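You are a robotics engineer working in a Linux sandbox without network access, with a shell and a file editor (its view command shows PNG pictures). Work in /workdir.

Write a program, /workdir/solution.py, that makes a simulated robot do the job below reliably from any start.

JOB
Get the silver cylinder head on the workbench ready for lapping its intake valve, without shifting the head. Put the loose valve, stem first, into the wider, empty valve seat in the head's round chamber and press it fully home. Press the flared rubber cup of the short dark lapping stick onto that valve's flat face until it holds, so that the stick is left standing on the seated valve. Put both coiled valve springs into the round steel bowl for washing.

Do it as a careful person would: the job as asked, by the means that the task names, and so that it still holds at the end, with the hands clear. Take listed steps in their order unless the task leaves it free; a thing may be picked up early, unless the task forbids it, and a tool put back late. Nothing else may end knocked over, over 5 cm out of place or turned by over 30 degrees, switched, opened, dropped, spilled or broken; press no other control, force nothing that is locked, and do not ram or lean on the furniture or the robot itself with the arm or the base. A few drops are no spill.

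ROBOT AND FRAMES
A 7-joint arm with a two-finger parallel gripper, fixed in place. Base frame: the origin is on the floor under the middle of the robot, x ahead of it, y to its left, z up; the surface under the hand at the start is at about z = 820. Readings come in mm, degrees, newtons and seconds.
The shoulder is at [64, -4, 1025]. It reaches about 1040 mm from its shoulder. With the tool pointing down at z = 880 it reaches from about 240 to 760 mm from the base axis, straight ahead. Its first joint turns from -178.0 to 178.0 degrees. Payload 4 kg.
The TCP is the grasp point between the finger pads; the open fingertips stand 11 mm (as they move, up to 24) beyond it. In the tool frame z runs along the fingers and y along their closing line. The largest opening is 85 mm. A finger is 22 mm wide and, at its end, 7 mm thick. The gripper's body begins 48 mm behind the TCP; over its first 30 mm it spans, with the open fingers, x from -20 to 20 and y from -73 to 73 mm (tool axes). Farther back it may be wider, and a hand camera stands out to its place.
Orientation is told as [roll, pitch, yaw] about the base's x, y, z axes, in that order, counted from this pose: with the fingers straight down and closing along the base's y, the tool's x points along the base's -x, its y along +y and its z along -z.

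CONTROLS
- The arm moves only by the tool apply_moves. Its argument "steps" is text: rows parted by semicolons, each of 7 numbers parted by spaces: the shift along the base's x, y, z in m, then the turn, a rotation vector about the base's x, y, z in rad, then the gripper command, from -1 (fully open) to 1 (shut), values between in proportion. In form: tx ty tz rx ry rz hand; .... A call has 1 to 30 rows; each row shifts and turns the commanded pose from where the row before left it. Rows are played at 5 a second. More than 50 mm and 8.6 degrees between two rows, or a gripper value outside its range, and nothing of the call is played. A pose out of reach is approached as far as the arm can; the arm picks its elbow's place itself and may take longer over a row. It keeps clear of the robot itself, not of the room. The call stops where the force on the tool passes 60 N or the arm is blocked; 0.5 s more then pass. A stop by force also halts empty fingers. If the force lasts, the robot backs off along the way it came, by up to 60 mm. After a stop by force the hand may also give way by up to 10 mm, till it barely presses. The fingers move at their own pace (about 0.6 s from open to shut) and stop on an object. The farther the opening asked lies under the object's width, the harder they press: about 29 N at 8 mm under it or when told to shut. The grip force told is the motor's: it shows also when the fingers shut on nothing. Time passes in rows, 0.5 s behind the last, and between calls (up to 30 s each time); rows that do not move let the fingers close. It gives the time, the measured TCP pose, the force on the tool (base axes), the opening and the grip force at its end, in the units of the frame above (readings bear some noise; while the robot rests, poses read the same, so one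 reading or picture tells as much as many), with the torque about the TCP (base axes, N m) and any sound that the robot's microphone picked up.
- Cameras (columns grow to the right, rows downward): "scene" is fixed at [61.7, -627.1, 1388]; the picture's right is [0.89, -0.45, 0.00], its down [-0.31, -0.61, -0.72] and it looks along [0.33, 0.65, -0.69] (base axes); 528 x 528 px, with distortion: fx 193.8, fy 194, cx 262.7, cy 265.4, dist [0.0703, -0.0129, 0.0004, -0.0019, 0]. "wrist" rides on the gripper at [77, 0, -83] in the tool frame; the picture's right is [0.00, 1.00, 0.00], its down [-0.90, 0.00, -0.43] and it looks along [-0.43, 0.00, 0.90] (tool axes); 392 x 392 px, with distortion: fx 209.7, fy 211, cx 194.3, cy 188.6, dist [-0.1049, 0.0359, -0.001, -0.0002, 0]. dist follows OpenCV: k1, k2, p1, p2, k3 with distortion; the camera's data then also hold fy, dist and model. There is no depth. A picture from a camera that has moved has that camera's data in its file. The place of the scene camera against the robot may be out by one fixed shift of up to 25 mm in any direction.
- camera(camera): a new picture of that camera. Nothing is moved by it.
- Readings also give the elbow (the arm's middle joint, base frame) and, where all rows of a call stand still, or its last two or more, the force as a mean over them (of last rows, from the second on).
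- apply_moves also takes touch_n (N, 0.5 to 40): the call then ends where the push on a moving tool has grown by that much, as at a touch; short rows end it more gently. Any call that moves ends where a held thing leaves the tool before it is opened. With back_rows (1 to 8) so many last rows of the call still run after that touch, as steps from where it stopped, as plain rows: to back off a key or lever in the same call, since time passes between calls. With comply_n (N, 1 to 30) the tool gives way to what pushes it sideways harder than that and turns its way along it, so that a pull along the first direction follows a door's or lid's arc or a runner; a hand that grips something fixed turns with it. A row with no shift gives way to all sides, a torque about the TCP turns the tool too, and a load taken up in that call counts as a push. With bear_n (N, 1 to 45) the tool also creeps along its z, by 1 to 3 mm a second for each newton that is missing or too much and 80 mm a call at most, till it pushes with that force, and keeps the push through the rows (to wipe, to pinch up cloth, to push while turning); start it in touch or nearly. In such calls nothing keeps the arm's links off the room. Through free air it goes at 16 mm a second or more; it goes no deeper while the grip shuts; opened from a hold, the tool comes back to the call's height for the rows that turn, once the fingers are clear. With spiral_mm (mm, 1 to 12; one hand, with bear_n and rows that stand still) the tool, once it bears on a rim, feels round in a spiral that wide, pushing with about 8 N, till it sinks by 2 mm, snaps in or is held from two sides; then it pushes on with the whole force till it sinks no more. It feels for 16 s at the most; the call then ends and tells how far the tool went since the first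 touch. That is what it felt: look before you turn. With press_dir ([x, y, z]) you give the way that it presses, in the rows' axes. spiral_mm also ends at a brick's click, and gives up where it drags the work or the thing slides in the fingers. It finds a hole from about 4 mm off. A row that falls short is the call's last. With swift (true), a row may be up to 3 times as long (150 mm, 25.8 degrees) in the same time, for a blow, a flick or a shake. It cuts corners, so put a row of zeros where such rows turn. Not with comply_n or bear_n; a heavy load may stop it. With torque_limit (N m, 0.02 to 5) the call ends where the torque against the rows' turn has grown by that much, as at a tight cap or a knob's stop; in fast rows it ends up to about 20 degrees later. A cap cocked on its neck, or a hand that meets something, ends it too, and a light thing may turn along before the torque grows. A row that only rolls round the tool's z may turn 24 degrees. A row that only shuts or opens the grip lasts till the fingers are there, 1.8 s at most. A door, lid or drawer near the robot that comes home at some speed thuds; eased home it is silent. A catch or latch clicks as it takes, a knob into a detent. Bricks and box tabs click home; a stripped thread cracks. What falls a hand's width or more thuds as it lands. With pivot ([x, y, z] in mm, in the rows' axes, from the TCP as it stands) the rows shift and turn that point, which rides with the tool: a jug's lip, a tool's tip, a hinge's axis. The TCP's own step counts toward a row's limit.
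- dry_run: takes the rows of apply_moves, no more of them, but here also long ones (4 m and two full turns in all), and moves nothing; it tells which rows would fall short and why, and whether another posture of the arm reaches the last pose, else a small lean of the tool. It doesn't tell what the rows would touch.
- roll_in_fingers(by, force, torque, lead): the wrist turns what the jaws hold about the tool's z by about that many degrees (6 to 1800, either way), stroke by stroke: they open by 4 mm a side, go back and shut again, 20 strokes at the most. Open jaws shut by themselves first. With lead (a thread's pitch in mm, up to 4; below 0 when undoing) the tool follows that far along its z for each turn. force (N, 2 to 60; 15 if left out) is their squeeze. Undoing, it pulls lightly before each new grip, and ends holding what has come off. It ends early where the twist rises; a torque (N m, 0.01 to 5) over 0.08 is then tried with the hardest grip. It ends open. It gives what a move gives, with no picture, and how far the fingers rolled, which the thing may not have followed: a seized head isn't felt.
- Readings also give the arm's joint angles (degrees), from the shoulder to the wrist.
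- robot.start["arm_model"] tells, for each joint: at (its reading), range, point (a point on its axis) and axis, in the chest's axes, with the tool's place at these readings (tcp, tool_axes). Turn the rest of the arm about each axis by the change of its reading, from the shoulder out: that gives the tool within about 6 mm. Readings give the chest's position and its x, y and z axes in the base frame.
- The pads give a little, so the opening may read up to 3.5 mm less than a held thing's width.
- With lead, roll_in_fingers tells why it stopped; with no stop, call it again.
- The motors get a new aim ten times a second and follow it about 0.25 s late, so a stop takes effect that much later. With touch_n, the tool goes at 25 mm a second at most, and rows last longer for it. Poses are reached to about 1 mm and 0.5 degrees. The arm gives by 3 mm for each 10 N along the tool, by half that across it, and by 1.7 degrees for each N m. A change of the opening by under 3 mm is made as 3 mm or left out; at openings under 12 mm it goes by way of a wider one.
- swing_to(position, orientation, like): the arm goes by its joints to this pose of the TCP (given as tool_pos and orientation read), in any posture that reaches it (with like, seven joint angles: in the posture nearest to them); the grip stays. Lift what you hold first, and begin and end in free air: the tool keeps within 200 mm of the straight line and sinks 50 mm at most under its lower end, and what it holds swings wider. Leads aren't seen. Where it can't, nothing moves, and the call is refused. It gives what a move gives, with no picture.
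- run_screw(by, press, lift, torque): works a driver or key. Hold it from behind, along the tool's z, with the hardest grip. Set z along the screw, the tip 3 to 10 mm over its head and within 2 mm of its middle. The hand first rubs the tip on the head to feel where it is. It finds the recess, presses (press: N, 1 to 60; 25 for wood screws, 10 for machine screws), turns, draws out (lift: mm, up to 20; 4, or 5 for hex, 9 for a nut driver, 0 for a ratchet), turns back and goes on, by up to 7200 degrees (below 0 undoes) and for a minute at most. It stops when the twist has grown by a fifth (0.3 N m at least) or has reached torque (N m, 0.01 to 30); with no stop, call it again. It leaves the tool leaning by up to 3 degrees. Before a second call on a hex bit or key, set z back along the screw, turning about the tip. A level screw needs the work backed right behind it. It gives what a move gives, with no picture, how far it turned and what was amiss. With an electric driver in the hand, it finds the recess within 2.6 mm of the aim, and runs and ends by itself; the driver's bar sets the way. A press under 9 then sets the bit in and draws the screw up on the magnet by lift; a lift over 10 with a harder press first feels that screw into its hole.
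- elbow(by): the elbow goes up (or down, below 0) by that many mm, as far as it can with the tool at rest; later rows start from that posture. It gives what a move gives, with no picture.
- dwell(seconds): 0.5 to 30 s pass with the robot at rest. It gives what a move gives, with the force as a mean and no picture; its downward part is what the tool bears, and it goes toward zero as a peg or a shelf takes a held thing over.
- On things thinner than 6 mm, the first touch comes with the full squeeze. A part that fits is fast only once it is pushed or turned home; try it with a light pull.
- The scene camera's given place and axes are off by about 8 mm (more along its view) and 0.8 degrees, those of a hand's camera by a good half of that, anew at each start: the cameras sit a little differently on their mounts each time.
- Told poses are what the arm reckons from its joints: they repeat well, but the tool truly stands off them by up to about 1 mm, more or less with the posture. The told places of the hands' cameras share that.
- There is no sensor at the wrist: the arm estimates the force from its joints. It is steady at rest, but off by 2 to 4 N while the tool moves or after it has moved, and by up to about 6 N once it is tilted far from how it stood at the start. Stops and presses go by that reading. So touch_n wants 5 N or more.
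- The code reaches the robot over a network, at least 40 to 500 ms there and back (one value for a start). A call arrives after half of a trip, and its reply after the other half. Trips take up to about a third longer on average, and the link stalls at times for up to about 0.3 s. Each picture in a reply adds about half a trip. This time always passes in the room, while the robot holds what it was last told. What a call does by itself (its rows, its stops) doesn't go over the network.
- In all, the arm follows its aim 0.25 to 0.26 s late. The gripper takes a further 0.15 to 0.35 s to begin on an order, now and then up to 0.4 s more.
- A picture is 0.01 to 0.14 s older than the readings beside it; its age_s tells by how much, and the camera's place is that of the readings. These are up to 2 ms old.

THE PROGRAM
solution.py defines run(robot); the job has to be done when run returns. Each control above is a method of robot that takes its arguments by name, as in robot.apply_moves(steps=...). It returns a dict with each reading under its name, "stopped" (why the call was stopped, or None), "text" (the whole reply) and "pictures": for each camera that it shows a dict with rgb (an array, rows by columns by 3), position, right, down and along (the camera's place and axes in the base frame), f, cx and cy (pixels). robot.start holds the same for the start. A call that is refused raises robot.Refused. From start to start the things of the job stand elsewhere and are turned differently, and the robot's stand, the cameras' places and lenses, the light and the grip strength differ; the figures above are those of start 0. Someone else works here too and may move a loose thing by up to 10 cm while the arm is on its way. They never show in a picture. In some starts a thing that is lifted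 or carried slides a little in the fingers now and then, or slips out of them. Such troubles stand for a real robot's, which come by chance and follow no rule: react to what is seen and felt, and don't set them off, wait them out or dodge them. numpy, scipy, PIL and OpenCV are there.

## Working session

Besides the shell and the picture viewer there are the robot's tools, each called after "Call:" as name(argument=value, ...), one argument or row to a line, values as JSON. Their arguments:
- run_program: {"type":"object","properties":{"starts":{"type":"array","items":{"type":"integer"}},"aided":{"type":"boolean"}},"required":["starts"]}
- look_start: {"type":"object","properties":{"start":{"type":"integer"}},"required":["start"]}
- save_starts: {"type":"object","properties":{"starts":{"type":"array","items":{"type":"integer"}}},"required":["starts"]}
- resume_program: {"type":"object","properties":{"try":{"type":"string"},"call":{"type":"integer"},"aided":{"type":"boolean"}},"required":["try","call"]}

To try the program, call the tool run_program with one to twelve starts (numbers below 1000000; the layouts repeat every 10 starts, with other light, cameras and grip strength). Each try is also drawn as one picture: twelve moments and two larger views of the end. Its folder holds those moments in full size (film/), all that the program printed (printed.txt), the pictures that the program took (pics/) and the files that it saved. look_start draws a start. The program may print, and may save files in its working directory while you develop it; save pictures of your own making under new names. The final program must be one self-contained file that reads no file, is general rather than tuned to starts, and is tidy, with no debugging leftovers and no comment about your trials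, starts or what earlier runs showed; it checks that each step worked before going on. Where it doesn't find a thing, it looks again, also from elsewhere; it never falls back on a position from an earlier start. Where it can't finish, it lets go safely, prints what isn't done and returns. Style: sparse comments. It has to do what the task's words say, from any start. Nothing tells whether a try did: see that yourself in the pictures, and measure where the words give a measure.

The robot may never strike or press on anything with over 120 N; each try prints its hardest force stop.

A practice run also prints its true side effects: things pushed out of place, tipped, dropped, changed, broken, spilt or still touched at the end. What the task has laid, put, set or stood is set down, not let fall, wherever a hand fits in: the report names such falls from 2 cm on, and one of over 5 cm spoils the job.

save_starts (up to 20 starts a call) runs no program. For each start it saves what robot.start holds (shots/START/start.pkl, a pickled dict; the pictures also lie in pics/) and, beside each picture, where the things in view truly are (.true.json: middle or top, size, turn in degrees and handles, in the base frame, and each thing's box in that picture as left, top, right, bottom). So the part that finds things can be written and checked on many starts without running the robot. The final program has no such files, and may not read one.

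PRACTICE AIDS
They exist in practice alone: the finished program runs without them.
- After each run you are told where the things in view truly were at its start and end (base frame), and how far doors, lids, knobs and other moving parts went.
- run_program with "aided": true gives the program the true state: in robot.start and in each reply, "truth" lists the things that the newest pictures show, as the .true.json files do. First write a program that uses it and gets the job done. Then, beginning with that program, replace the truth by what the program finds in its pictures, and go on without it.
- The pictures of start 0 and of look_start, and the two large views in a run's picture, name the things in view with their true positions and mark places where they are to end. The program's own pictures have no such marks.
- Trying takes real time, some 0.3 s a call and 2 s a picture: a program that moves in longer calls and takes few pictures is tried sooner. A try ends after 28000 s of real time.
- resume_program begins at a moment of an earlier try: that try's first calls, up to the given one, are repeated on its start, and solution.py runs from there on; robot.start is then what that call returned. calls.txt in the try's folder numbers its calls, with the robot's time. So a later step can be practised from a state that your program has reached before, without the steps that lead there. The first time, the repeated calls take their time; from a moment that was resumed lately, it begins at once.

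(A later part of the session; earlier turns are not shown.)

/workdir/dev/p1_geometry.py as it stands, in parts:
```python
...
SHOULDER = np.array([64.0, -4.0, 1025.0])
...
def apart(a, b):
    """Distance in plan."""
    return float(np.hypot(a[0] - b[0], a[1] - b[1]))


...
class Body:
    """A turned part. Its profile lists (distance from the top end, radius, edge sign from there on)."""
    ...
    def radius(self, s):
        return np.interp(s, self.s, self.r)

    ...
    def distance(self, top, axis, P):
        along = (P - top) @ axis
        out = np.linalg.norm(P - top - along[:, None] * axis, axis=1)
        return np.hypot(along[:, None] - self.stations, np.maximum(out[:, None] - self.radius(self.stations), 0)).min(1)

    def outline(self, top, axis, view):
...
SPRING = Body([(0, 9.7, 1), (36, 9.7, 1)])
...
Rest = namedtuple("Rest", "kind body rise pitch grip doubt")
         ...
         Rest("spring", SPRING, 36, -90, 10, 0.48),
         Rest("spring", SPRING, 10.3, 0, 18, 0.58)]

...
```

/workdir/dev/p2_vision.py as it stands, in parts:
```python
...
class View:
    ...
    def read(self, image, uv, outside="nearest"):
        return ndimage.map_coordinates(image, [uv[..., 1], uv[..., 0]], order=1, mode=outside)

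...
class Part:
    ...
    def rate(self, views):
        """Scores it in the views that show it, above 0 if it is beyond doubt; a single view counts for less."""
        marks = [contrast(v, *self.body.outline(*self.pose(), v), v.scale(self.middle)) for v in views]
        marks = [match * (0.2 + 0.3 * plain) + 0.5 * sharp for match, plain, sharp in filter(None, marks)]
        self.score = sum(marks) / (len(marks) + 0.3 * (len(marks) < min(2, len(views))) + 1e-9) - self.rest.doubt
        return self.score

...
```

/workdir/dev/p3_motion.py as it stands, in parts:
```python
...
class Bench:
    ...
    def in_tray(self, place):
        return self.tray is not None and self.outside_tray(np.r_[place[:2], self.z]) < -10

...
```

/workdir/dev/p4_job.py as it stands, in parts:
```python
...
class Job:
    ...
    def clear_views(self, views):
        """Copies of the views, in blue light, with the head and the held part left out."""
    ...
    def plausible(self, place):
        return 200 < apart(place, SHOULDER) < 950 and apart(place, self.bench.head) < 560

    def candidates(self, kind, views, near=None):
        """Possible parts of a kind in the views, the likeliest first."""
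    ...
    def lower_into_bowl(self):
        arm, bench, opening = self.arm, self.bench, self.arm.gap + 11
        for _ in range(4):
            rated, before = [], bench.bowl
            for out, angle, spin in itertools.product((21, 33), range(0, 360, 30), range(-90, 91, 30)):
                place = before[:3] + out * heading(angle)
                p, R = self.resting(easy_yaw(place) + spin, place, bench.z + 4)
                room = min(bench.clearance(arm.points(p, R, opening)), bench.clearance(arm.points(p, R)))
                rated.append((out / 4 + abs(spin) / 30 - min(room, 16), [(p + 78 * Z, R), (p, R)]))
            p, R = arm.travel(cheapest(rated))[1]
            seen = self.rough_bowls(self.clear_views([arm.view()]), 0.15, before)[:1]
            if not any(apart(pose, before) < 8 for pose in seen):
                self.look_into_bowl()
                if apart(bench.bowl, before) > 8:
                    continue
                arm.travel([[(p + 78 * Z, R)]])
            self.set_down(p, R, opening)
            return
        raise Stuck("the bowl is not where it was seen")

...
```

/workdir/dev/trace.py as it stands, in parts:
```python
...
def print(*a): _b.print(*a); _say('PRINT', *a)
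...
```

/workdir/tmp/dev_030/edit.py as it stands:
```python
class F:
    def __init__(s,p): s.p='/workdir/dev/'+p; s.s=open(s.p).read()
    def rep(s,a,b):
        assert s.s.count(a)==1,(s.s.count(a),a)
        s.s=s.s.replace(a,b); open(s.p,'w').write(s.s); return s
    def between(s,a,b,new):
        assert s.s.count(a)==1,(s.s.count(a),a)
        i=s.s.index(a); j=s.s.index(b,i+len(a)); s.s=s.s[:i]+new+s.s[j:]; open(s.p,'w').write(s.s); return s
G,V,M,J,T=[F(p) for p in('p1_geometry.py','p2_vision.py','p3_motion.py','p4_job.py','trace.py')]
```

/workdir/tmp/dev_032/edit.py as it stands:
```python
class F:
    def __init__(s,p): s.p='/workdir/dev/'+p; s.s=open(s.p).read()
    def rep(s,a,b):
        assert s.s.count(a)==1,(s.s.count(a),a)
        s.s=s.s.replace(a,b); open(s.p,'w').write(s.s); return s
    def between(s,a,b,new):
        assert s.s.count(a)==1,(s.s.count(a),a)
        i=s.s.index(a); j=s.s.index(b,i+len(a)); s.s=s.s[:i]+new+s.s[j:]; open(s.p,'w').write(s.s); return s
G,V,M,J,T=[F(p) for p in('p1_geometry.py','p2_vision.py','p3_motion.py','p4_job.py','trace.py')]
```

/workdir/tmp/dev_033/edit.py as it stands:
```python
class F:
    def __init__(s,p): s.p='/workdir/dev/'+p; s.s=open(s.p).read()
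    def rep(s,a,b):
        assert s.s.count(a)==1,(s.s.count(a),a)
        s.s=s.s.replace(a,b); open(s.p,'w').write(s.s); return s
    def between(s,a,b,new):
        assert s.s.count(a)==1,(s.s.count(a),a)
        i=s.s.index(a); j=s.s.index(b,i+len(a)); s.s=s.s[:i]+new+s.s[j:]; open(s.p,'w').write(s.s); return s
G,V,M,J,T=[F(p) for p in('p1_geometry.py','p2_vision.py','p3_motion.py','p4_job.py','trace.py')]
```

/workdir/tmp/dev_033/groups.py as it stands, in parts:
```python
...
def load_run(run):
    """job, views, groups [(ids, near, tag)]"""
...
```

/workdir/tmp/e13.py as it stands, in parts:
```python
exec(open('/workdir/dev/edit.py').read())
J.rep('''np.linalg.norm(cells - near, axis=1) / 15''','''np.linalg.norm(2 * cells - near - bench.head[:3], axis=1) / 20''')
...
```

View /workdir/tmp/a.png

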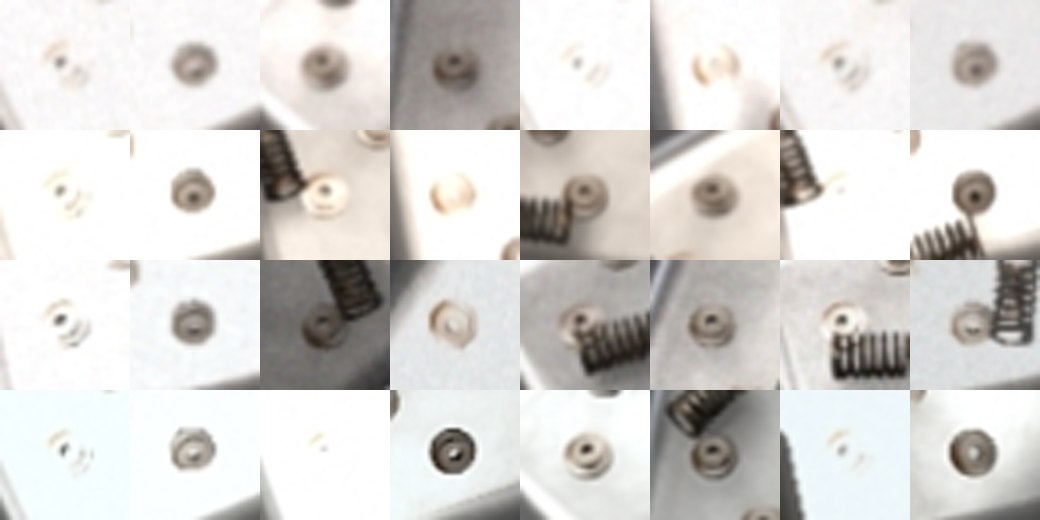

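```bash
cd /workdir; python3 - <<'EOF'
exec(open('/workdir/dev/edit.py').read())
G.rep("""         Rest("spring", SPRING, 10.3, 0, 18, 0.58)]""","""         Rest("spring", SPRING, 10.3, 0, 18, 0.58),
         Rest("retainer", Body([(0, 6, 1), (3.5, 6, 1), (3.6, 9.3, 1), (7, 9.3, 1)]), 7, -90, None, 0.4)]""")
G.rep("""        return np.hypot(along[:, None] - self.stations, np.maximum(out[:, None] - self.radius(self.stations), 0)).min(1)
""","""        gaps = np.hypot(along[:, None] - self.stations, np.maximum(out[:, None] - self.radius(self.stations), 0))
        inside = np.interp(along, self.s, self.r, 0, 0) - out
        return np.where(inside > 0, -inside, gaps.min(1))
""")
J.rep("return 200 < apart(place, SHOULDER)","return 260 < apart(place, SHOULDER)")
J.rep("itertools.product((21, 33), range(0, 360, 30), range(-90, 91, 30))","itertools.product((21, 10, 33), range(0, 360, 30), range(-90, 91, 30))")
J.rep("rated.append((out / 4 + abs(spin)","rated.append((abs(out - 21) / 4 + abs(spin)")
EOF
cat > dev/ret2.py <<'EOF'
exec(open('/workdir/dev/groups.py').read())
import sys
G_,B_=[],[]
for run in ['035_start280','035_start281','035_start283','035_start284','035_start287','035_start289','034_start279','034_start275'][int(sys.argv[1])::2]:
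    job,Vs,groups=load_run(run); job.failed=[]; job.bench.head=np.array(Vs[14].e['head']); job.bench.z=job.bench.head[2]-90; n=0
    for ids,near in groups.items():
        if near is None or len(ids)!=2 or not job.bench.in_tray(near) or n>=6: continue
        n+=1; views=job.clear_views([Vs[i] for i in ids]); ts=Vs[ids[1]].e['T']['spring retainer']+Vs[ids[0]].e['T']['spring retainer']; sp=Vs[ids[1]].e['T']['valve spring']+Vs[ids[0]].e['T']['valve spring']
        ps=job.candidates('retainer',views,near); out=[]
        for p in ps:
            if not job.bench.in_tray(p.middle): continue
            d=min(apart(p.middle,t['centre']) for t in ts); ds=min(apart(p.middle,t['centre']) for t in sp)
            best=max(p.rate([v]) for v in views); p.rate(views)
            out.append(('R' if d<5 else 's' if ds<24 else 'x')+'%.2f/%.2f'%(p.score,best))
        print(run[-3:],ids,' '.join(out),flush=True)
EOF
(OMP_NUM_THREADS=1 python3 dev/ret2.py 0 > tmp/m0.txt 2>&1 &) ; OMP_NUM_THREADS=1 python3 dev/ret2.py 1 > tmp/m1.txt 2>&1; sleep 8; cat tmp/m0.txt tmp/m1.txt | cut -c1-110
```

```text
280 (14, 15) s0.14/0.17 s0.12/0.13 R0.06/0.43 s-0.10/0.29
280 (19, 20) R0.36/0.54 R0.25/0.33 s0.10/0.16 s-0.04/0.01 s-0.05/0.13 x-0.21/0.15
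280 (24, 25) s0.16/0.32 R-0.00/0.35 s-0.03/0.01 s-0.12/0.11
280 (30, 31) R0.03/0.36 s-0.01/0.00 R-0.09/-0.05 x-0.12/-0.08
280 (35, 36) s-0.02/0.09 s-0.05/0.15 x-0.14/0.06
280 (44, 45) s0.02/0.19 s-0.02/0.24 R-0.05/0.23 x-0.12/-0.08
283 (14, 15) R0.15/0.54 s0.14/0.14 R0.12/0.29 s-0.02/0.29 s-0.06/0.34 s-0.07/0.37 x-0.12/-0.09
283 (19, 20) R0.19/0.33 R0.14/0.19 s0.13/0.26 s0.11/0.30 s0.02/0.11
283 (21, 22) s0.25/0.27 R0.19/0.26 s0.14/0.14 s0.09/0.16 x-0.04/0.27 s-0.09/0.15
283 (26, 27) s0.17/0.31 s0.09/0.15 s0.07/0.17 s0.00/0.15 R-0.00/0.17
283 (32, 33) s0.10/0.26 s0.08/0.14 R-0.03/0.17 R-0.10/-0.00
283 (37, 38) s0.19/0.29 R0.11/0.51 R0.09/0.39 s0.06/0.13 x-0.21/-0.03
287 (14, 15) s0.12/0.13 s0.09/0.17 R-0.02/0.33 s-0.08/0.39 s-0.15/0.25
287 (19, 20) s0.17/0.22 s0.05/0.15 s0.03/0.12 R0.02/0.48 s-0.07/0.36 x-0.12/0.02
287 (21, 22) s0.31/0.33 R0.14/0.18 s0.13/0.23 R0.12/0.15 x-0.16/0.20
287 (26, 27) s0.12/0.27 s0.05/0.13 s0.04/0.17 R0.02/0.38 s0.01/0.10
287 (28, 29) s0.04/0.22 s0.02/0.17 R0.02/0.50 s0.01/0.16 s-0.06/0.16
287 (34, 35) R0.03/0.50 s0.01/0.16 s-0.03/0.08 R-0.08/-0.02
279 (44, 45) s0.13/0.15 s0.13/0.15 R0.12/0.52 R0.06/0.24 s-0.09/0.32 x-0.10/-0.09
279 (47, 48) s0.24/0.38 s0.19/0.20 R0.03/0.40 R-0.03/0.05 x-0.05/0.11 s-0.05/0.38
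279 (52, 53) s0.21/0.31 R0.06/0.35 s-0.04/0.41 s-0.07/0.17 R-0.08/0.03
279 (54, 55) R0.11/0.53 s0.06/0.14 R0.05/0.45 s0.03/0.27 s0.03/0.13 s-0.22/0.06
279 (60, 61) R0.10/0.51 R0.09/0.49 x0.07/0.33 s0.02/0.13
279 (62, 63) R0.07/0.33 s-0.07/0.38 R-0.09/0.00 s-0.10/0.13
281 (14, 15) s0.16/0.21 s0.13/0.13 R0.10/0.54 R0.03/0.23 s-0.09/0.31
281 (19, 20) s0.11/0.21 s0.09/0.17 R-0.03/-0.02 R-0.06/0.42 s-0.09/0.34 x-0.18/0.05
281 (21, 22) R0.32/0.40 s0.25/0.27 s0.12/0.16 s0.11/0.19 R-0.01/0.11 x-0.18/0.17 x-0.23/0.07
281 (26, 27) s0.21/0.31 s0.12/0.18 s0.08/0.10 R0.04/0.51 R0.00/0.38 x-0.23/-0.01
281 (32, 33) s0.10/0.14 R0.05/0.41 R0.04/0.50 s-0.06/0.01 x-0.17/-0.04
281 (34, 35) s0.04/0.12 s0.04/0.15 R-0.05/0.04 R-0.07/0.38 x-0.14/-0.03 x-0.18/0.03
284 (14, 15) s0.18/0.21 s0.10/0.11 R0.04/0.46 s-0.07/0.36 R-0.11/0.03
284 (19, 20) s0.11/0.13 R0.04/0.47 s0.03/0.24 s-0.02/0.11 s-0.05/0.32 R-0.12/0.17
284 (21, 22) s0.21/0.28 R0.18/0.22 R0.15/0.16 s0.13/0.23 s0.02/0.08 x-0.15/0.20
284 (26, 27) s0.14/0.14 s0.13/0.20 s0.13/0.14 R0.05/0.40 s-0.05/0.12
284 (28, 29) s0.15/0.16 s0.07/0.19 R0.05/0.50 s0.03/0.03 s0.02/0.23
284 (34, 35) s0.11/0.22 R0.08/0.51 s0.05/0.22 R0.03/0.24
289 (13, 14) s0.12/0.12 R0.07/0.46 s-0.02/0.42 s-0.04/0.40 s-0.06/0.30 R-0.08/0.07 s-0.12/0.07
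289 (18, 19) s0.21/0.31 s0.16/0.40 s0.13/0.14 R0.07/0.41 R-0.00/0.29
289 (20, 21) s0.32/0.36 R0.31/0.35 s0.31/0.33 R0.09/0.19 x-0.12/0.27 s-0.17/0.18 x-0.17/0.17
289 (25, 26) s0.28/0.38 s0.13/0.18 R0.07/0.41 s-0.01/0.12 R-0.12/0.07
289 (27, 28) R0.40/0.45 R0.35/0.39 s0.22/0.37 s0.22/0.26 x-0.06/0.29
289 (33, 34) s0.05/0.07 R0.05/0.39 R-0.00/0.09 s-0.05/0.10 x-0.12/-0.05 x-0.19/0.04
275 (48, 49) s0.19/0.20 s0.10/0.10 R0.03/0.39 s-0.04/0.37 x-0.11/-0.10 x-0.18/-0.09 x-0.24/-0.04
275 (53, 54) s0.15/0.24 R0.03/0.40 s-0.01/0.43 R-0.02/0.20 s-0.07/0.16 x-0.07/0.36 x-0.10/0.03
275 (55, 56) s0.10/0.14 s0.04/0.09 s-0.02/0.41 R-0.09/0.06 s-0.16/0.11
275 (61, 62) s0.02/0.05 R-0.10/0.11 s-0.15/0.18
275 (63, 64) R0.01/0.39 s-0.02/0.08 R-0.12/0.16
```

```bash
cd /workdir && cat dev/build.sh && wc -l dev/p*.py && cat dev/p1_geometry.py
```

```text
#!/bin/sh
cd /workdir; cat dev/p1_geometry.py dev/p2_vision.py dev/p3_motion.py dev/p4_job.py "$@" > solution.py; python3 -c "import ast;ast.parse(open('solution.py').read())"; python3 -m pyflakes solution.py 2>/dev/null | head; wc -l solution.py
  310 dev/p1_geometry.py
  354 dev/p2_vision.py
  225 dev/p3_motion.py
  639 dev/p4_job.py
 1528 total
"""Seats the intake valve, sticks the lapping stick onto it and puts both valve springs into the bowl.

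Lengths are in mm and angles in degrees, in the robot's base frame unless said otherwise.
"""
import contextlib
import copy
import functools
import itertools
from collections import namedtuple

import cv2
import numpy as np
from scipy import fft, ndimage, optimize
from scipy.spatial.transform import Rotation as Rot

X, Y, Z = np.eye(3)
DOWN = np.diag([-1.0, 1.0, -1.0])
SHOULDER = np.array([64.0, -4.0, 1025.0])
BENCH_Z = 820.0
LOW, HIGH = 60.0, 205.0  # travelling heights over the bench: among the parts, and over cans and bottles
STILL = np.zeros(6)


class Stuck(Exception):
    """A step cannot be done."""


class Dropped(Exception):
    """The held part has left the fingers."""

    def __init__(self, kind):
        super().__init__(f"the {kind} slipped out of the fingers")
        self.kind = kind


# ---------------------------------------------------------------- geometry

def unit(v):
    v = np.asarray(v, float)
    return v / np.maximum(np.linalg.norm(v, axis=-1, keepdims=True), 1e-9)


def apart(a, b):
    """Distance in plan."""
    return float(np.hypot(a[0] - b[0], a[1] - b[1]))


def wrap(angle):
    return (angle + 180) % 360 - 180


def turn(axis, angle):
    return cv2.Rodrigues(unit(axis) * np.radians(angle))[0]


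def heading(yaw, pitch=0.0):
    a, b = np.broadcast_arrays(np.radians(yaw), np.radians(pitch))
    return np.stack([np.cos(a) * np.cos(b), np.sin(a) * np.cos(b), np.sin(b)], -1)


def bearing(v):
    return float(np.degrees(np.arctan2(v[1], v[0])))


def tool_axes(yaw, lean=0.0):
    """Fingers down and turned by yaw; a lean below 0 swings the fingertips toward the camera's side."""
    return turn(Z, yaw) @ turn(Y, -lean) @ DOWN


def yaw_of(R):
    return bearing(R[:, 1]) - 90


def easy_yaw(p):
    """The yaw that leaves the wrist in the middle of its range, with the camera on the far side."""
    return bearing(p - SHOULDER) + 180


def within_reach(p, R):
    """The pose itself, or else drawn toward the robot till the wrist gets there."""
    wrist = p - 305 * R[:, 2] - SHOULDER
    excess = np.hypot(*wrist[:2]) - np.sqrt(max(725 ** 2 - wrist[2] ** 2, 0))
    return p - max(excess, 0) * unit(wrist * [1, 1, 0]), R


def reachable(p, R):
    return apart(within_reach(p, R)[0], p) < 4


def transit(p0, R0, p1, R1):
    """Poses from one pose to another that do not wind up the wrist: it never circles the forearm's line."""
    y0, y1 = yaw_of(R0), yaw_of(R1)
    spin0, spin1 = wrap(y0 - easy_yaw(p0)), wrap(y1 - easy_yaw(p1))
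    swing = spin1 - spin0 + wrap(easy_yaw(p1) - easy_yaw(p0))
    start, end = turn(Z, -y0) @ R0, turn(Z, -y1) @ R1
    tilt = Rot.from_matrix(end @ start.T).as_rotvec()
    bow = max(-25 - np.degrees(np.arcsin((start + end)[0, 2] / 2)), 0) * (spin0 * spin1 < -100)
    count = int(min(24, max(apart(p0, p1) / 30, (abs(swing) + bow) / 14, np.degrees(np.linalg.norm(tilt)) / 14))) + 2
    return [(p0 + t * (p1 - p0),
             turn(Z, y0 + t * swing) @ turn(Y, -bow * np.sin(np.pi * t)) @ cv2.Rodrigues(t * tilt)[0] @ start)
            for t in np.linspace(0, 1, count)]


def cheapest(rated):
    return [option for _, option in sorted(rated, key=lambda pair: pair[0])]


def corners(x, y, z):
    return np.array(list(itertools.product(x, y, z)), float)


def to_base(pose, q):
    """Points of a level frame at pose = (x, y, z, yaw), in the base frame."""
    return pose[:3] + np.asarray(q, float) @ turn(Z, pose[3]).T


def to_local(pose, P):
    return np.asfortranarray((P - pose[:3]) @ turn(Z, pose[3]))


def box_distance(q, low, high):
    d = np.maximum(np.subtract(low, q), q - high)
    return np.linalg.norm(np.maximum(d, 0), axis=-1) + np.minimum(d.max(-1), 0)


def prism_distance(q, plan, top):
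    normals = unit(np.roll(plan, -1, 0) - plan)[:, ::-1] * [1, -1]
    sideways = (q[..., :2] @ normals.T - (plan * normals).sum(1)).max(-1)
    return box_distance(np.stack([sideways, q[..., 2]], -1), (-np.inf, -np.inf), (0, top))


def line_distance(q, a, b):
    q, ab = q - a, np.subtract(b, a)
    return np.linalg.norm(q - np.clip(q @ ab / (ab @ ab), 0, 1)[..., None] * ab, axis=-1)


# ---------------------------------------------------------------- shapes

def ring(x, y, r, sign, step=2.0):
    """Edge points (x, y, nx, ny, sign) on a circle; sign 1 is brighter outside, -1 inside, 0 either."""
    n = heading(np.linspace(0, 360, max(12, int(2 * np.pi * r / step)), endpoint=False) + 0.1)[:, :2]
    return np.c_[(x, y) + r * n, n, np.full(len(n), sign)]


def side(a, b, sign, step=2.0):
    """Edge points on a line; outside is to the right of the way from a to b."""
    a, b = np.array(a, float), np.array(b, float)
    p = np.linspace(a, b, max(2, int(np.linalg.norm(b - a) / step)))
    d = unit(b - a)
    return np.c_[p, np.tile([d[1], -d[0], sign], (len(p), 1))]


def rounded_box(a, b, r, sign):
    arcs = ring(0, 0, r, sign, 3.0)
    arcs[:, :2] += np.sign(arcs[:, :2]) * [a - r, b - r]
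    return np.vstack([arcs] + [side((k * a, k * (r - b)), (k * a, k * (b - r)), sign, 3.0) for k in (1, -1)]
                     + [side((k * (a - r), k * b), (k * (r - a), k * b), sign, 3.0) for k in (1, -1)])


class Body:
    """A turned part. Its profile lists (distance from the top end, radius, edge sign from there on)."""

    def __init__(self, profile, face=None):
        self.s, self.r, signs = np.array(profile, float).T
        self.length, self.face = self.s[-1], face
        points = np.c_[self.s, self.r]
        normals = np.r_[[[-1, 0]], unit(np.diff(points, axis=0))[:, ::-1] * [-1, 1], [[1, 0]]]
        sides, rims = [], []
        for i, (p, before, n) in enumerate(zip(points, normals, normals[1:])):
            if before[0] * n[1] - before[1] * n[0] < -0.3:
                angles = np.linspace(0, 2 * np.pi, int(max(12, 4 * p[1])), endpoint=False) + 0.05
                rims += [(*p, *unit(before + n), signs[i], a) for a in angles]
            if n[1] > 0.2:
                count = int(max(1, np.linalg.norm(points[i + 1] - p) / 1.5))
                sides += [(*(p + (points[i + 1] - p) * (k + 0.5) / count), *n, signs[i], hand)
                          for k in range(count) for hand in (-1, 1)]
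        self.sides, self.rims = np.array(sides), np.array(rims)
        self.stations = np.linspace(0, self.length, 12)

    def radius(self, s):
        return np.interp(s, self.s, self.r)

    def rings(self, top, axis, stations):
        around = heading(np.arange(0, 360, 30))[:, :2] @ np.linalg.svd(axis[None])[2][1:]
        return top + stations[:, None, None] * axis + self.radius(stations)[:, None, None] * around

    def points(self, top, axis):
        return self.rings(top, axis, self.stations).reshape(-1, 3)

    def distance(self, top, axis, P):
        along = (P - top) @ axis
        out = np.linalg.norm(P - top - along[:, None] * axis, axis=1)
        gaps = np.hypot(along[:, None] - self.stations, np.maximum(out[:, None] - self.radius(self.stations), 0))
        inside = np.interp(along, self.s, self.r, 0, 0) - out
        return np.where(inside > 0, -inside, gaps.min(1))

    def outline(self, top, axis, view):
        """Pixels, normals and edge signs of the outline; the sign is nan where it is hidden."""
        eye = view.pose()[0]
        level = (eye - top) @ axis
        away = top + level * axis - eye
        s, r, ns, nr, sign, _ = np.r_[self.sides, self.rims].T
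        k = len(self.sides)
        sin = (-ns[:k] * (s[:k] - level) / nr[:k] - r[:k]) / max(np.linalg.norm(away), 1e-3)
        keep = np.r_[np.abs(sin) < 0.95, np.ones(len(self.rims), bool)]
        sin = np.clip(sin, -1, 1)
        cos = np.r_[self.sides[:, 5] * np.sqrt(1 - sin ** 2), np.cos(self.rims[:, 5])]
        out = np.outer(cos, np.cross(axis, unit(away))) + np.outer(np.r_[sin, np.sin(self.rims[:, 5])], unit(away))
        P = top + s[:, None] * axis + r[:, None] * out
        ray = unit(P - eye)
        N = ns[:, None] * axis + nr[:, None] * out
        across = unit(np.cross(np.cross(axis, out[k:]), ray[k:]))
        N[k:] = across * np.sign((across * N[k:]).sum(1))[:, None]
        t = np.r_[-np.geomspace(0.6, 70, 20), np.geomspace(0.6, 70, 20)]
        q = (P + 0.2 * N - top)[:, None] + t[:, None] * ray[:, None]
        along = q @ axis
        keep &= ((q * q).sum(2) - along ** 2 >= np.interp(along, self.s, self.r, 0, 0) ** 2 - 1e-6).all(1)
        if self.face is not None and level < -5:
            rim = s == self.s[0]
            N[rim] *= np.sign((N * out).sum(1))[rim, None]
            keep, sign = keep | rim, np.where(rim, self.face, sign)
        uv = view.project(P)
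        return uv, unit(view.project(P + 0.3 * N) - uv), np.where(keep, sign, np.nan)

    def silhouette(self, top, axis, view):
        rims = view.project(self.rings(top, axis, self.s))
        mask = np.zeros(view.gray.shape, np.uint8)
        for pair in zip(rims, rims[1:]):
            cv2.fillConvexPoly(mask, cv2.convexHull(np.int32(8 * np.vstack(pair))), 255, cv2.LINE_AA, 3)
        return mask / 255

    def footprint(self):
        """The outline from above when it lies along x, centred."""
        s, r, ns, nr, sign, hand = self.sides.T
        ends = [side((0, self.r[0] - 1), (0, 1 - self.r[0]), sign[0], 1.5),
                side((self.length, 1 - self.r[-1]), (self.length, self.r[-1] - 1), sign[-1], 1.5)]
        return np.vstack([np.c_[s, r * hand, ns, nr * hand, sign]] + ends) - [self.length / 2, 0, 0, 0, 0]


# The head's frame lies on its top face, with x toward the chain slot.
HEAD = np.vstack([ring(29.28, -32.58, 4.18, 1), ring(-29.52, -32.66, 4.16, 1), ring(31.19, 27.22, 4.16, 1),
                  ring(-32.62, 27.13, 4.57, 1), ring(74.11, -39.49, 2.75, 1), ring(-3.71, 0.28, 26.98, 1),
                  side((62.69, -38), (62.56, 42), 1), side((47.57, 42), (47.7, -38), 1),
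                  side((51.5, -41.96), (59, -41.96), 1), side((59, 46.66), (51.5, 46.66), 1),
                  side((74.17, -14), (70.73, 48), -1), side((62, 56.48), (44, 56.48), -1),
                  side((81.88, -46), (83.13, -32), -1)])
HEAD_HEIGHT = 90.0
HEAD_PLAN = np.array([(-54, -36), (-28, -51), (84, -51), (86, 10), (72, 56), (20, 60), (-55, 58), (-63, 38)])
HEAD_STUDS = [((-17, -57, -44), (16, 0, -11)), ((-27.5, -90, -29), (-23.5, 0, -25)), ((22, -93, -29), (26, 0, -25)),
              ((-29, 0, -58), (-25, 85, -54)), ((13, 0, -26), (17, 82, -22))]
HEAD_SOLIDS = [np.array([(x, y, z) for x, y in HEAD_PLAN for z in (-HEAD_HEIGHT, -2)])]
HEAD_SOLIDS += [corners(*zip(*box)) for box in HEAD_STUDS]
GUIDE = np.array([-0.58, -13.13, -32.0])
SEAT = np.array([-0.58, -13.13, -8.5])
EXHAUST = np.array([-0.5, 13.0, -8.5])
BARE_PATCH = np.array([36.0, -3.0, 0.0])


def depth_in_head(q):
    """How deep points of the head's frame lie in the metal under its top face, between chamber and chain slot."""
    x, y, z = q.T
    return np.maximum(np.min([-z, np.hypot(x + 3.7, y - 0.3) - 27, 47 - x, x + 40, 40 - np.abs(y)], 0), 0)


BOWL_RIM, BOWL_FLOOR, BOWL_HEIGHT = ring(0, 0, 72.5, -1, 3.0), ring(0, 0, 55.5, -1, 3.0), 59.0
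TRAY, TRAY_HEIGHT = np.r_[rounded_box(119.8, 79.8, 31, -1), rounded_box(109.5, 69.5, 21, 1)], 44.0

TULIP = [(0, 12.4, 1), (1.2, 12.4, 1), (3.2, 10.3, 1), (4.2, 7.5, 1), (5.5, 5, 1), (7.5, 3.6, 1), (10, 3, 1), (13, 2.5, 1)]
STEM = [(61.8, 2.5, 1), (63, 2, 1), (64.2, 2, 1), (65.2, 2.5, 1), (67.1, 2.5, 1), (67.8, 1.9, 1)]
SOCKET = [(1.2, 5.8, 1), (15.3, 5.8, 1), (15.4, 3.7, 1)]
CUP = [(54.9, 3.7, 1), (55, 4.7, 1), (62.5, 5.9, 1), (64, 7.2, 1), (65.2, 8.9, 1), (66, 8.9, 1)]
SPRING = Body([(0, 9.7, 1), (36, 9.7, 1)])
HELD_BODIES = {"valve": Body(TULIP + STEM, face=0), "stick": Body(SOCKET + CUP, face=0), "spring": SPRING}
WIDTHS = {"valve": 25.0, "stick": 12.0, "spring": 20.5}

# How a part can rest: its looks then, the height of its top end, its pitch, where along it to grip,
# and the score that shadows and other things can reach.
Rest = namedtuple("Rest", "kind body rise pitch grip doubt")
RESTS = [Rest("valve", Body(TULIP + [(18.4, 2.5, 1), (18.5, 1.9, -1), (68, 1.8, -1)]), 12.4, -8.4, 0.7, 0.42),
         Rest("valve", Body([(0, 2.4, 0)] + [(68 - s, r, 1) for s, r, _ in TULIP[::-1]], face=-1), 68, -90, None, 0.5),
         Rest("stick", Body(SOCKET + CUP, face=-1), 66, -90, 10, 0.42),
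         Rest("stick", Body([(1.2, 3.4, -1), (15.3, 3.4, -1), (15.4, 1.9, 0), (54.9, 1.9, 1)] + CUP[1:]), 5.8, 2.7, 8.3, 0.46),
         Rest("spring", SPRING, 36, -90, 10, 0.48),
         Rest("spring", SPRING, 10.3, 0, 18, 0.58),
         Rest("retainer", Body([(0, 6, 1), (3.5, 6, 1), (3.6, 9.3, 1), (7, 9.3, 1)]), 7, -90, None, 0.4)]


def fingertip(gap):
    return float(np.interp(gap, [0, 25, 45, 65, 85], [23.8, 23.6, 21.7, 17.8, 11.3]))


def finger_parts(gap):
    """Convex parts of both fingers, in the tool frame."""
    g, t = gap / 2, fingertip(gap)
    base = corners((-15, 15), (g, g + 25), (t - 59, t - 40))
    parts = [np.r_[corners((-11, 11), (g, g + 7.5), (t,)), corners((-11, 11), (g, g + 13), (t - 40,))], base,
             np.r_[base, corners((-19, 19), (8, 60 + gap / 6.5), (-95, -65))]]
    return parts + [p * [1, -1, 1] for p in parts]


@functools.lru_cache(None)
def hand_points(gap):
    """Points all over the hand, its camera and the wrist, in the tool frame."""
    wrist = np.vstack([44 * heading(np.arange(0, 360, 45)) + z * Z for z in (-100, -350)])
    parts = finger_parts(gap) + [wrist, corners((30, 98), (-18, 18), (-117, -85)),
                                 corners((-53, -30), (-18, 18), (-115, -82)), corners((0, 75), (-45, 45), (-180, -145))]
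    points = np.vstack(parts + [np.linspace(a, b, 2 + int(np.linalg.norm(a - b) / 5))
                                for part in parts for a, b in itertools.combinations(part, 2)])
    cell = np.select([points[:, 2:] > -18, points[:, 2:] > -125], [4.0, 11.0], 30.0)
    return points[np.unique(np.c_[np.round(points / cell), cell], axis=0, return_index=True)[1]]
```

```bash
cd /workdir && cat dev/p2_vision.py
```

```text
# ---------------------------------------------------------------- vision

class View:
    """A picture of the hand camera at the tool pose p, R."""

    def __init__(self, pic, p, R, gap, camera):
        self.p, self.R, self.camera = p, R, camera
        self.f = np.array([pic["f"], pic.get("fy", pic["f"])])
        self.c = np.array([pic["cx"], pic["cy"]])
        self.dist = np.array(pic.get("dist", np.zeros(5)), float)
        self.rgb = cv2.GaussianBlur(np.asarray(pic["rgb"], np.float32), (0, 0), 0.6)
        self.gray = self.rgb.mean(2)
        self.tone, self.open = np.log(self.gray + 10), np.ones_like(self.gray)
        for part in finger_parts(gap) + [corners((-20, 20), (-38, 38), (-95, -57))]:
            self.hide(p + part @ R.T)

    def with_gray(self, gray):
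        view = copy.copy(self)
        view.gray, view.tone = gray, np.log(gray + 10)
        return view

    def blue(self):
        """A copy in which rust and oil do not shine."""
        return self.with_gray(self.rgb[..., 2])

    def steel(self):
        """A copy in which bare steel is light and wood is dark."""
        rgb = cv2.GaussianBlur(self.rgb, (0, 0), 0.7) + 10
        return self.with_gray(100 * (rgb[..., 2] / rgb[..., 0]) ** 2 * (rgb.mean(2) / 100) ** 0.3)

    def since(self, earlier, z):
        """A copy whose gray, from 0 to 1, tells what has changed since an earlier picture from the same pose."""
        plane = self.middle(z) + corners((-120, 120), (-120, 120), (0,))
        warp = cv2.getPerspectiveTransform(*(view.project(plane).astype(np.float32) for view in (earlier, self)))
        before = cv2.warpPerspective(earlier.tone, warp, self.tone.shape[::-1], borderMode=cv2.BORDER_REPLICATE)
        change = np.abs(self.tone - before - np.median(self.tone - before)) - 0.6 * np.hypot(*np.gradient(before))
        return self.with_gray(np.clip(change / 0.3, 0, 1))

    def only_changed(self):
        view = copy.copy(self)
        view.open = self.open * ndimage.maximum_filter(ndimage.uniform_filter(self.gray, 3) > 0.45, 11)
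        return view

    def hide(self, points):
        hull = cv2.convexHull(np.round(self.project(points)).astype(np.int32))
        self.open = cv2.polylines(cv2.fillConvexPoly(self.open.copy(), hull, 0), [hull], True, 0, 3)

    def pose(self):
        place, axes = self.camera.mount()
        return self.p + self.R @ place, self.R @ axes

    def project(self, P):
        eye, axes = self.pose()
        q = (P - eye) @ axes
        n = q[..., :2] / np.maximum(q[..., 2:], 5.0)
        k1, k2, p1, p2, k3 = self.dist
        x, y = np.clip(n[..., 0], -1.3, 1.3), np.clip(n[..., 1], -1.3, 1.3)
        r = np.minimum(x * x + y * y, 2.2)
        skew = np.stack([2 * p1 * x * y + p2 * (r + 2 * x * x), p1 * (r + 2 * y * y) + 2 * p2 * x * y], -1)
        return (n * (1 + r * (k1 + r * (k2 + r * k3)))[..., None] + skew) * self.f + self.c

    def middle(self, z):
        """Where the middle of the picture's open part lies at height z."""
        eye, axes = self.pose()
        ray = axes @ [0, -0.1, 1]
        return eye + ray * (z - eye[2]) / min(ray[2], -0.2)

    def scale(self, P):
        return self.f[0] / np.linalg.norm(P - self.pose()[0])

    def read(self, image, uv, outside="nearest"):
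        return ndimage.map_coordinates(image, [uv[..., 1], uv[..., 0]], order=1, mode=outside)

    def shade(self, P):
        return self.read(self.gray, self.project(P))

    def shows(self, uv):
        return self.read(self.open, uv, "constant") > 0.99

    def tint(self, uv):
        """The colour at these pixels, without its brightness."""
        colour = np.log(np.stack([self.read(self.rgb[..., k], uv) for k in range(3)], -1) + 10)
        return colour - colour.mean(-1, keepdims=True)

    def edges(self, uv, normal, sign, reach):
        """For each outline point: how far along its normal the nearest edge lies, and how clear it is."""
        t = np.arange(-reach - 1, reach + 1.01, 0.5)
        g = self.read(self.gray, uv[:, None] + t[:, None] * normal[:, None])
        slope, t, rows = g[:, 2:] - g[:, :-2], t[1:-1], np.arange(len(uv))
        slope = np.where(sign[:, None] == 0, np.abs(slope), slope * sign[:, None])
        i = 1 + np.argmax((slope * np.exp(-0.5 * (t / reach) ** 2))[:, 1:-1], 1)
        for _ in range(2):
            i = np.clip(i + np.argmax([slope[rows, i + k] for k in (-1, 0, 1)], 0) - 1, 1, len(t) - 2)
        a, b, c = (slope[rows, i + k] for k in (-1, 0, 1))
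        offset = t[i] + 0.25 * np.clip((a - c) / np.minimum(a - 2 * b + c, -1e-6), -2, 2)
        return offset, np.clip(6 * b / (g[rows, i + 1] + 25) - 0.2, 0, 1) * (b >= np.maximum(a, c))


class Camera:
    """The hand camera's mount: as given at the start, plus a fitted shift and turn."""

    def __init__(self, pic, p, R):
        axes = np.array([pic["right"], pic["down"], pic["along"]], float).T
        self.place, self.axes = R.T @ (pic["position"] - p), Rot.from_matrix(R.T @ axes).as_matrix()
        self.fix = np.zeros(6)

    def mount(self):
        return self.place + self.axes @ self.fix[:3], self.axes @ cv2.Rodrigues(np.radians(self.fix[3:]))[0]


def fit_edges(outline, x, sigma, views, reaches):
    """Adjusts x till outline(x, view) lies on the pictures' edges; also gives the share of it that does."""
    x = np.array(x, float)
    start, sigma = x.copy(), np.array(sigma, float)
    for reach in reaches:
        H, g = np.diag(sigma ** -2.0), (start - x) / sigma ** 2
        found = visible = 0.0
        for view in views:
            uv, normal, sign = outline(x, view)
            offset, clear = view.edges(uv, normal, np.nan_to_num(sign), reach)
            seen = view.shows(uv) & view.shows(uv + offset[:, None] * normal) & ~np.isnan(sign)
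            if seen.any():
                J = np.stack([((outline(x + d, view)[0] - uv) * normal).sum(1) / 0.02 for d in 0.02 * np.eye(len(x))], 1)
                w = seen * clear / (1 + (offset / (0.3 * reach)) ** 2) ** 2
                H += J.T @ (J * w[:, None])
                g += J.T @ (w * offset)
                found += (seen * clear * np.exp(-offset ** 2)).sum()
                visible += seen.sum()
        x += np.linalg.solve(H, g)
    return x, found / max(visible, 40)


def contrast(view, uv, normal, sign, scale):
    """How well light and dark match an outline, how plain it is around and how sharp; None if it is hidden."""
    uv, normal, sign = (a[np.abs(sign) == 1] for a in (uv, normal, sign))
    weight = 1 / (np.linalg.norm(uv[:, None] - uv, axis=2) < 1.5).sum(1)
    step = normal * max(1.3, 1.2 * scale)
    seen = view.shows(uv + step) & view.shows(uv - step)
    if weight @ seen <= 0.6 * weight.sum():
        return None
    uv, normal, sign, weight, step = (a[seen] for a in (uv, normal, sign, weight, step))
    good = np.tanh(sign * (view.read(view.tone, uv + step) - view.read(view.tone, uv - step)) / 0.25)
    parts = [np.average(good[sign == k], weights=weight[sign == k]) for k in np.unique(sign)]
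    around = view.read(view.tone, uv + 3 * step)
    offset, clear = view.edges(uv, normal, sign, 2)
    plain = np.average(np.exp(-((around - np.median(around)) / 0.4) ** 2), weights=weight)
    return 0.5 * (np.mean(parts) + min(parts)), plain, np.average(clear * np.exp(-offset ** 2), weights=weight)


def flat_outline(shape, pose, view):
    """Pixels, normals and edge signs of a level shape at pose = (x, y, z, yaw)."""
    axes = turn(Z, pose[3])[:, :2]
    P = pose[:3] + shape[:, :2] @ axes.T
    uv = view.project(P)
    along = unit(view.project(P + (shape[:, [3, 2]] * [-0.5, 0.5]) @ axes.T) - uv)
    return uv, along[:, ::-1] * [-1, 1], shape[:, 4]


def fit_flat(shape, pose, sigma, views, reaches=(4, 3, 2, 2)):
    return fit_edges(lambda x, view: flat_outline(shape, x, view), pose, sigma, views, reaches)


def find_flat(shape, z, view, yaws, cell, count, near=None):
    """The best few (score, pose) of a level shape at height z, by matching the directions of its edges."""
    mid, size = (view.middle(z), 480) if near is None else (near, 240)
    steps = (np.arange(size) - size // 2) * cell
    grid = np.stack(np.broadcast_arrays(mid[0] + steps[None], mid[1] + steps[:, None], z), -1)
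    uv = view.project(grid)
    gy, gx = np.gradient(cv2.GaussianBlur(view.read(view.tone, uv), (0, 0), 0.9))
    spectrum = fft.fft2(((gx + 1j * gy) / (np.hypot(gx, gy) + 0.04) * view.shows(uv)).astype(np.complex64))
    best, angle = np.zeros((size, size), np.float32), np.zeros((size, size))
    for yaw in yaws:
        spin = np.exp(1j * np.radians(yaw))
        p = np.round((shape[:, 0] + 1j * shape[:, 1]) * spin / cell)
        kernel = np.zeros((size, size), np.complex64)
        np.add.at(kernel, (p.imag.astype(int), p.real.astype(int)), (shape[:, 2] + 1j * shape[:, 3]) * spin * shape[:, 4])
        score = fft.ifft2(spectrum * np.conj(fft.fft2(kernel))).real / len(shape)
        angle[score > best] = yaw
        best = np.maximum(best, score)
    i, j = np.nonzero((best == cv2.dilate(best, np.ones((11, 11)))) & (best > 0.1))
    return [(float(best[i[k], j[k]]), np.r_[grid[i[k], j[k]], angle[i[k], j[k]]])
            for k in np.argsort(-best[i, j])[:count]]


def head_in(view, z, yaws, near=None):
    """The head's pose in one picture, and the share of its outline that matches."""
    fits = [fit_flat(HEAD, pose, (10, 10, 15, 5), [view]) for _, pose in find_flat(HEAD, z, view, yaws, 2.0, 2, near)]
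    return max(fits, key=lambda fit: fit[1], default=(None, 0))


class Part:
    """A small part at rest on a floor; x holds the place of its middle and the bearing of its axis."""

    def __init__(self, rest, x, floor):
        self.rest, self.x, self.floor = rest, np.array(x, float), floor
        self.kind, self.body, self.standing = rest.kind, rest.body, rest.pitch == -90
        self.score = 0.0

    def pose(self, x=None):
        x = self.x if x is None else x
        axis = heading(x[2], self.rest.pitch)
        return np.r_[x[:2] - axis[:2] * self.body.length / 2, self.floor + self.rest.rise], axis

    def at(self, s):
        top, axis = self.pose()
        return top + s * axis

    @property
    def middle(self):
        return self.at(self.body.length / 2)

    def points(self):
        return self.body.points(*self.pose())

    def rate(self, views):
        """Scores it in the views that show it, above 0 if it is beyond doubt; a single view counts for less."""
        marks = [contrast(v, *self.body.outline(*self.pose(), v), v.scale(self.middle)) for v in views]
        marks = [match * (0.2 + 0.3 * plain) + 0.5 * sharp for match, plain, sharp in filter(None, marks)]
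        self.score = sum(marks) / (len(marks) + 0.3 * (len(marks) < min(2, len(views))) + 1e-9) - self.rest.doubt
        return self.score

    def newness(self, changes):
        """How much of its shape has changed, in views of what has changed; a single view counts for less."""
        masks = [(self.body.silhouette(*self.pose(), view), view) for view in changes]
        shares = [np.average(view.gray, weights=mask) for mask, view in masks if (mask * view.open).sum() > 0.5 * mask.sum()]
        return sum(shares) / max(len(shares), 1.6)

    def fit(self, views, reaches=(3, 2, 2)):
        self.x = fit_edges(lambda x, v: self.body.outline(*self.pose(x), v), self.x, (4, 4, 8), views, reaches)[0]
        return self.rate(views)


def rough_poses(rest, view, floor, near):
    body = rest.body
    if rest.pitch == -90:
        ends = [(ring(0, 0, body.r[0], body.face or 1, 1.5), rest.rise), (ring(0, 0, body.r[-1], 1, 1.5), 1)]
        return [pose for shape, z in ends for _, pose in find_flat(shape, floor + z, view, [0], 1.5, 12, near)]
    z = floor + rest.rise + np.sin(np.radians(rest.pitch)) * body.length / 2
    return [pose for _, pose in find_flat(body.footprint(), z, view, range(0, 360, 5), 1.5, 8, near)]


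def perched(kind, views, head):
    """The part of a kind that has turned up on the head, in whatever pose, from views of what has changed."""
    body = HELD_BODIES[kind]
    costs = [(0.42 - view.gray) * view.open / view.scale(head[:3]) ** 2 / len(views) for view in views]

    def misfit(x):
        axis = heading(x[3], x[4])
        top = x[:3] - axis * body.length / 2
        sunk = depth_in_head(to_local(head, body.points(top, axis))).max()
        return 25 * sunk + sum((cost * body.silhouette(top, axis, view)).sum() for cost, view in zip(costs, views))

    def change(P):
        return sum(view.shade(P) for view in views)

    spots, fits = to_base(head, corners(range(-66, 88, 3), range(-60, 62, 3), range(-6, 37, 3))), []
    spots, simplex = spots[np.argsort(-change(spots))[:2000]], np.diag([3, 3, 5, 8, 10], -1)[:, :5]
    for pitch in (0, -20, -45, -85):
        starts = []
        for yaw in range(0, 360, 10):
            line = np.outer(np.linspace(-0.48, 0.48, 9) * body.length, heading(yaw, pitch))
            starts.append(np.r_[spots[change(spots[:, None] + line).sum(1).argmax()], yaw, pitch])
        fits += [optimize.minimize(misfit, x, method="Nelder-Mead", options={"initial_simplex": x + simplex, "maxfev": 200})
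                 for x in sorted(starts, key=misfit)[:2] if misfit(x) < 0]
    for x in cheapest((fit.fun, fit.x) for fit in fits if fit.fun < -100 and fit.x[2] > head[2] - 12 and fit.x[4] < 30):
        pitch = x[4] if x[4] > -75 else -90
        rest = min((r for r in RESTS if r.kind == kind and r.grip), key=lambda r: abs(r.pitch - pitch))
        rise = x[2] - heading(0, pitch)[2] * body.length / 2 - head[2]
        return [Part(rest._replace(body=body, pitch=pitch, rise=rise - 1), x[[0, 1, 3]], head[2] + 1)]
    return []


# A way to hold a part: where along it, its width there, the tool's axes, whether that serves the job
# or only to move the part elsewhere, and how far off the middle of the pads the part is taken.
Hold = namedtuple("Hold", "s width R serves aside", defaults=[0])


def holds(part):
    """Yields (cost, hold) for the ways to hold a part as it rests."""
    grip, width, yaw = part.rest.grip, WIDTHS[part.kind], part.x[2]
    if grip is None:
        return
    if part.standing:
        for spin, lean in itertools.product(range(-150, 151, 15), (0, -12, -20, -27, -35)):
            R = tool_axes(easy_yaw(part.middle) + spin, lean)
            yield abs(lean + 12) / 5, Hold(grip, width, R, True)
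            for aside in (-6, 0, 6) if part.kind == "spring" and lean > -15 else ():
                yield 20 + abs(aside), Hold(grip / 2, width, R, True, aside)
    elif part.kind == "spring":
        for flip, lean in itertools.product((0, 90, 180, 270), (0, -12, 12, -25, 25)):
            span, asides = (part.body.length, (0, -7, 7)) if flip % 180 else (width, (0, -7, 7, -14, 14))
            for aside in (0,) if lean else asides:
                cost = flip % 180 / 9 + abs(lean) / 5 + 1.5 * abs(aside)
                yield cost, Hold(grip, span, tool_axes(yaw + flip, lean), True, aside)
    else:
        for lean in (-17, -22, -27, -33, -40):
            if 38 < 90 + part.rest.pitch + lean < 73:  # only at such angles can it be set upright into the head
                yield abs(lean + 27) / 2, Hold(grip, width, tool_axes(yaw + 180, lean), True)
        for s, flip, lean, roll in itertools.product((grip, 30, 43), (0, 180), (0, -12, 12, -25, 25, -40, 40), (0, -12, 12)):
            span = width if s == grip else 2 * HELD_BODIES[part.kind].radius(s)
            cost = 40 + 12 * (s != grip) - flip / 20 + abs(lean) / 3 + abs(roll)
            yield cost, Hold(s, span, turn(heading(yaw), roll) @ tool_axes(yaw + flip, lean), False)


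class Held:
    """A part in the fingers; x holds its top end in the tool frame, its pivot about y and its skew."""

    def __init__(self, part, hold, p, R):
        axis = R.T @ part.pose()[1]
        top = R.T @ (part.at(hold.s) - p) * [1, 0, 1] - hold.s * axis
        self.part, self.body, self.serves = part, HELD_BODIES[part.kind], hold.serves
        self.x = np.r_[top, bearing(axis[[2, 0]]), np.degrees(np.arcsin(np.clip(axis[1], -1, 1)))]
        self.grip_pivot, self.grip_tilt = self.x[3], turn(Z, -yaw_of(R)) @ R

    def pose(self, x=None):
        x = self.x if x is None else x
        return x[:3], heading(x[3], x[4])[[1, 2, 0]]

    @property
    def end(self):
        top, axis = self.pose()
        return top + self.body.length * axis

    def points(self):
        return self.body.points(*self.pose())

    def upright(self, yaw):
        """Tool axes that point the part straight down."""
        return turn(Z, yaw) @ turn(X, -self.x[4]) @ turn(Y, -self.x[3]) @ DOWN

    def measure(self, views):
        """Fits the pose to pictures with different backgrounds, of which the brightest is kept."""
        view = views[0].with_gray(np.max([v.gray for v in views], 0))

        def outline(x, view):
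            top, axis = self.pose(x)
            uv, normal, sign = self.body.outline(view.p + view.R @ top, view.R @ axis, view)
            return uv - x[5] * normal, normal, sign  # glare makes dark things look thinner

        trials = []
        for pivot in (0, -5, 5, -10, 10, -16, 16, -24, 24):
            start = np.r_[self.x + [0, 0, 0, pivot, 0], 0.3]
            x, share = fit_edges(outline, start, (2, 0.7, 2, 5, 3, 0.3), [view], (6, 4, 3, 2, 2))
            uv, normal, sign = outline(x, view)
            end = view.project(view.p + view.R @ (x[:3] + self.body.length * self.pose(x)[1]))
            near_end = np.linalg.norm(uv - end, axis=1) < 2 * self.body.r[-1] + 3
            match, plain, _ = contrast(view, uv, normal, np.where(near_end, sign, np.nan), 1.5) or (0, 0, 0)
            trials.append((share + 0.5 * match * plain - 0.002 * abs(x[3] - self.x[3]), x[:5]))
        score, x = max(trials, key=lambda t: t[0])
        if score > 0.5:
            self.x = x
        return score > 0.5
```

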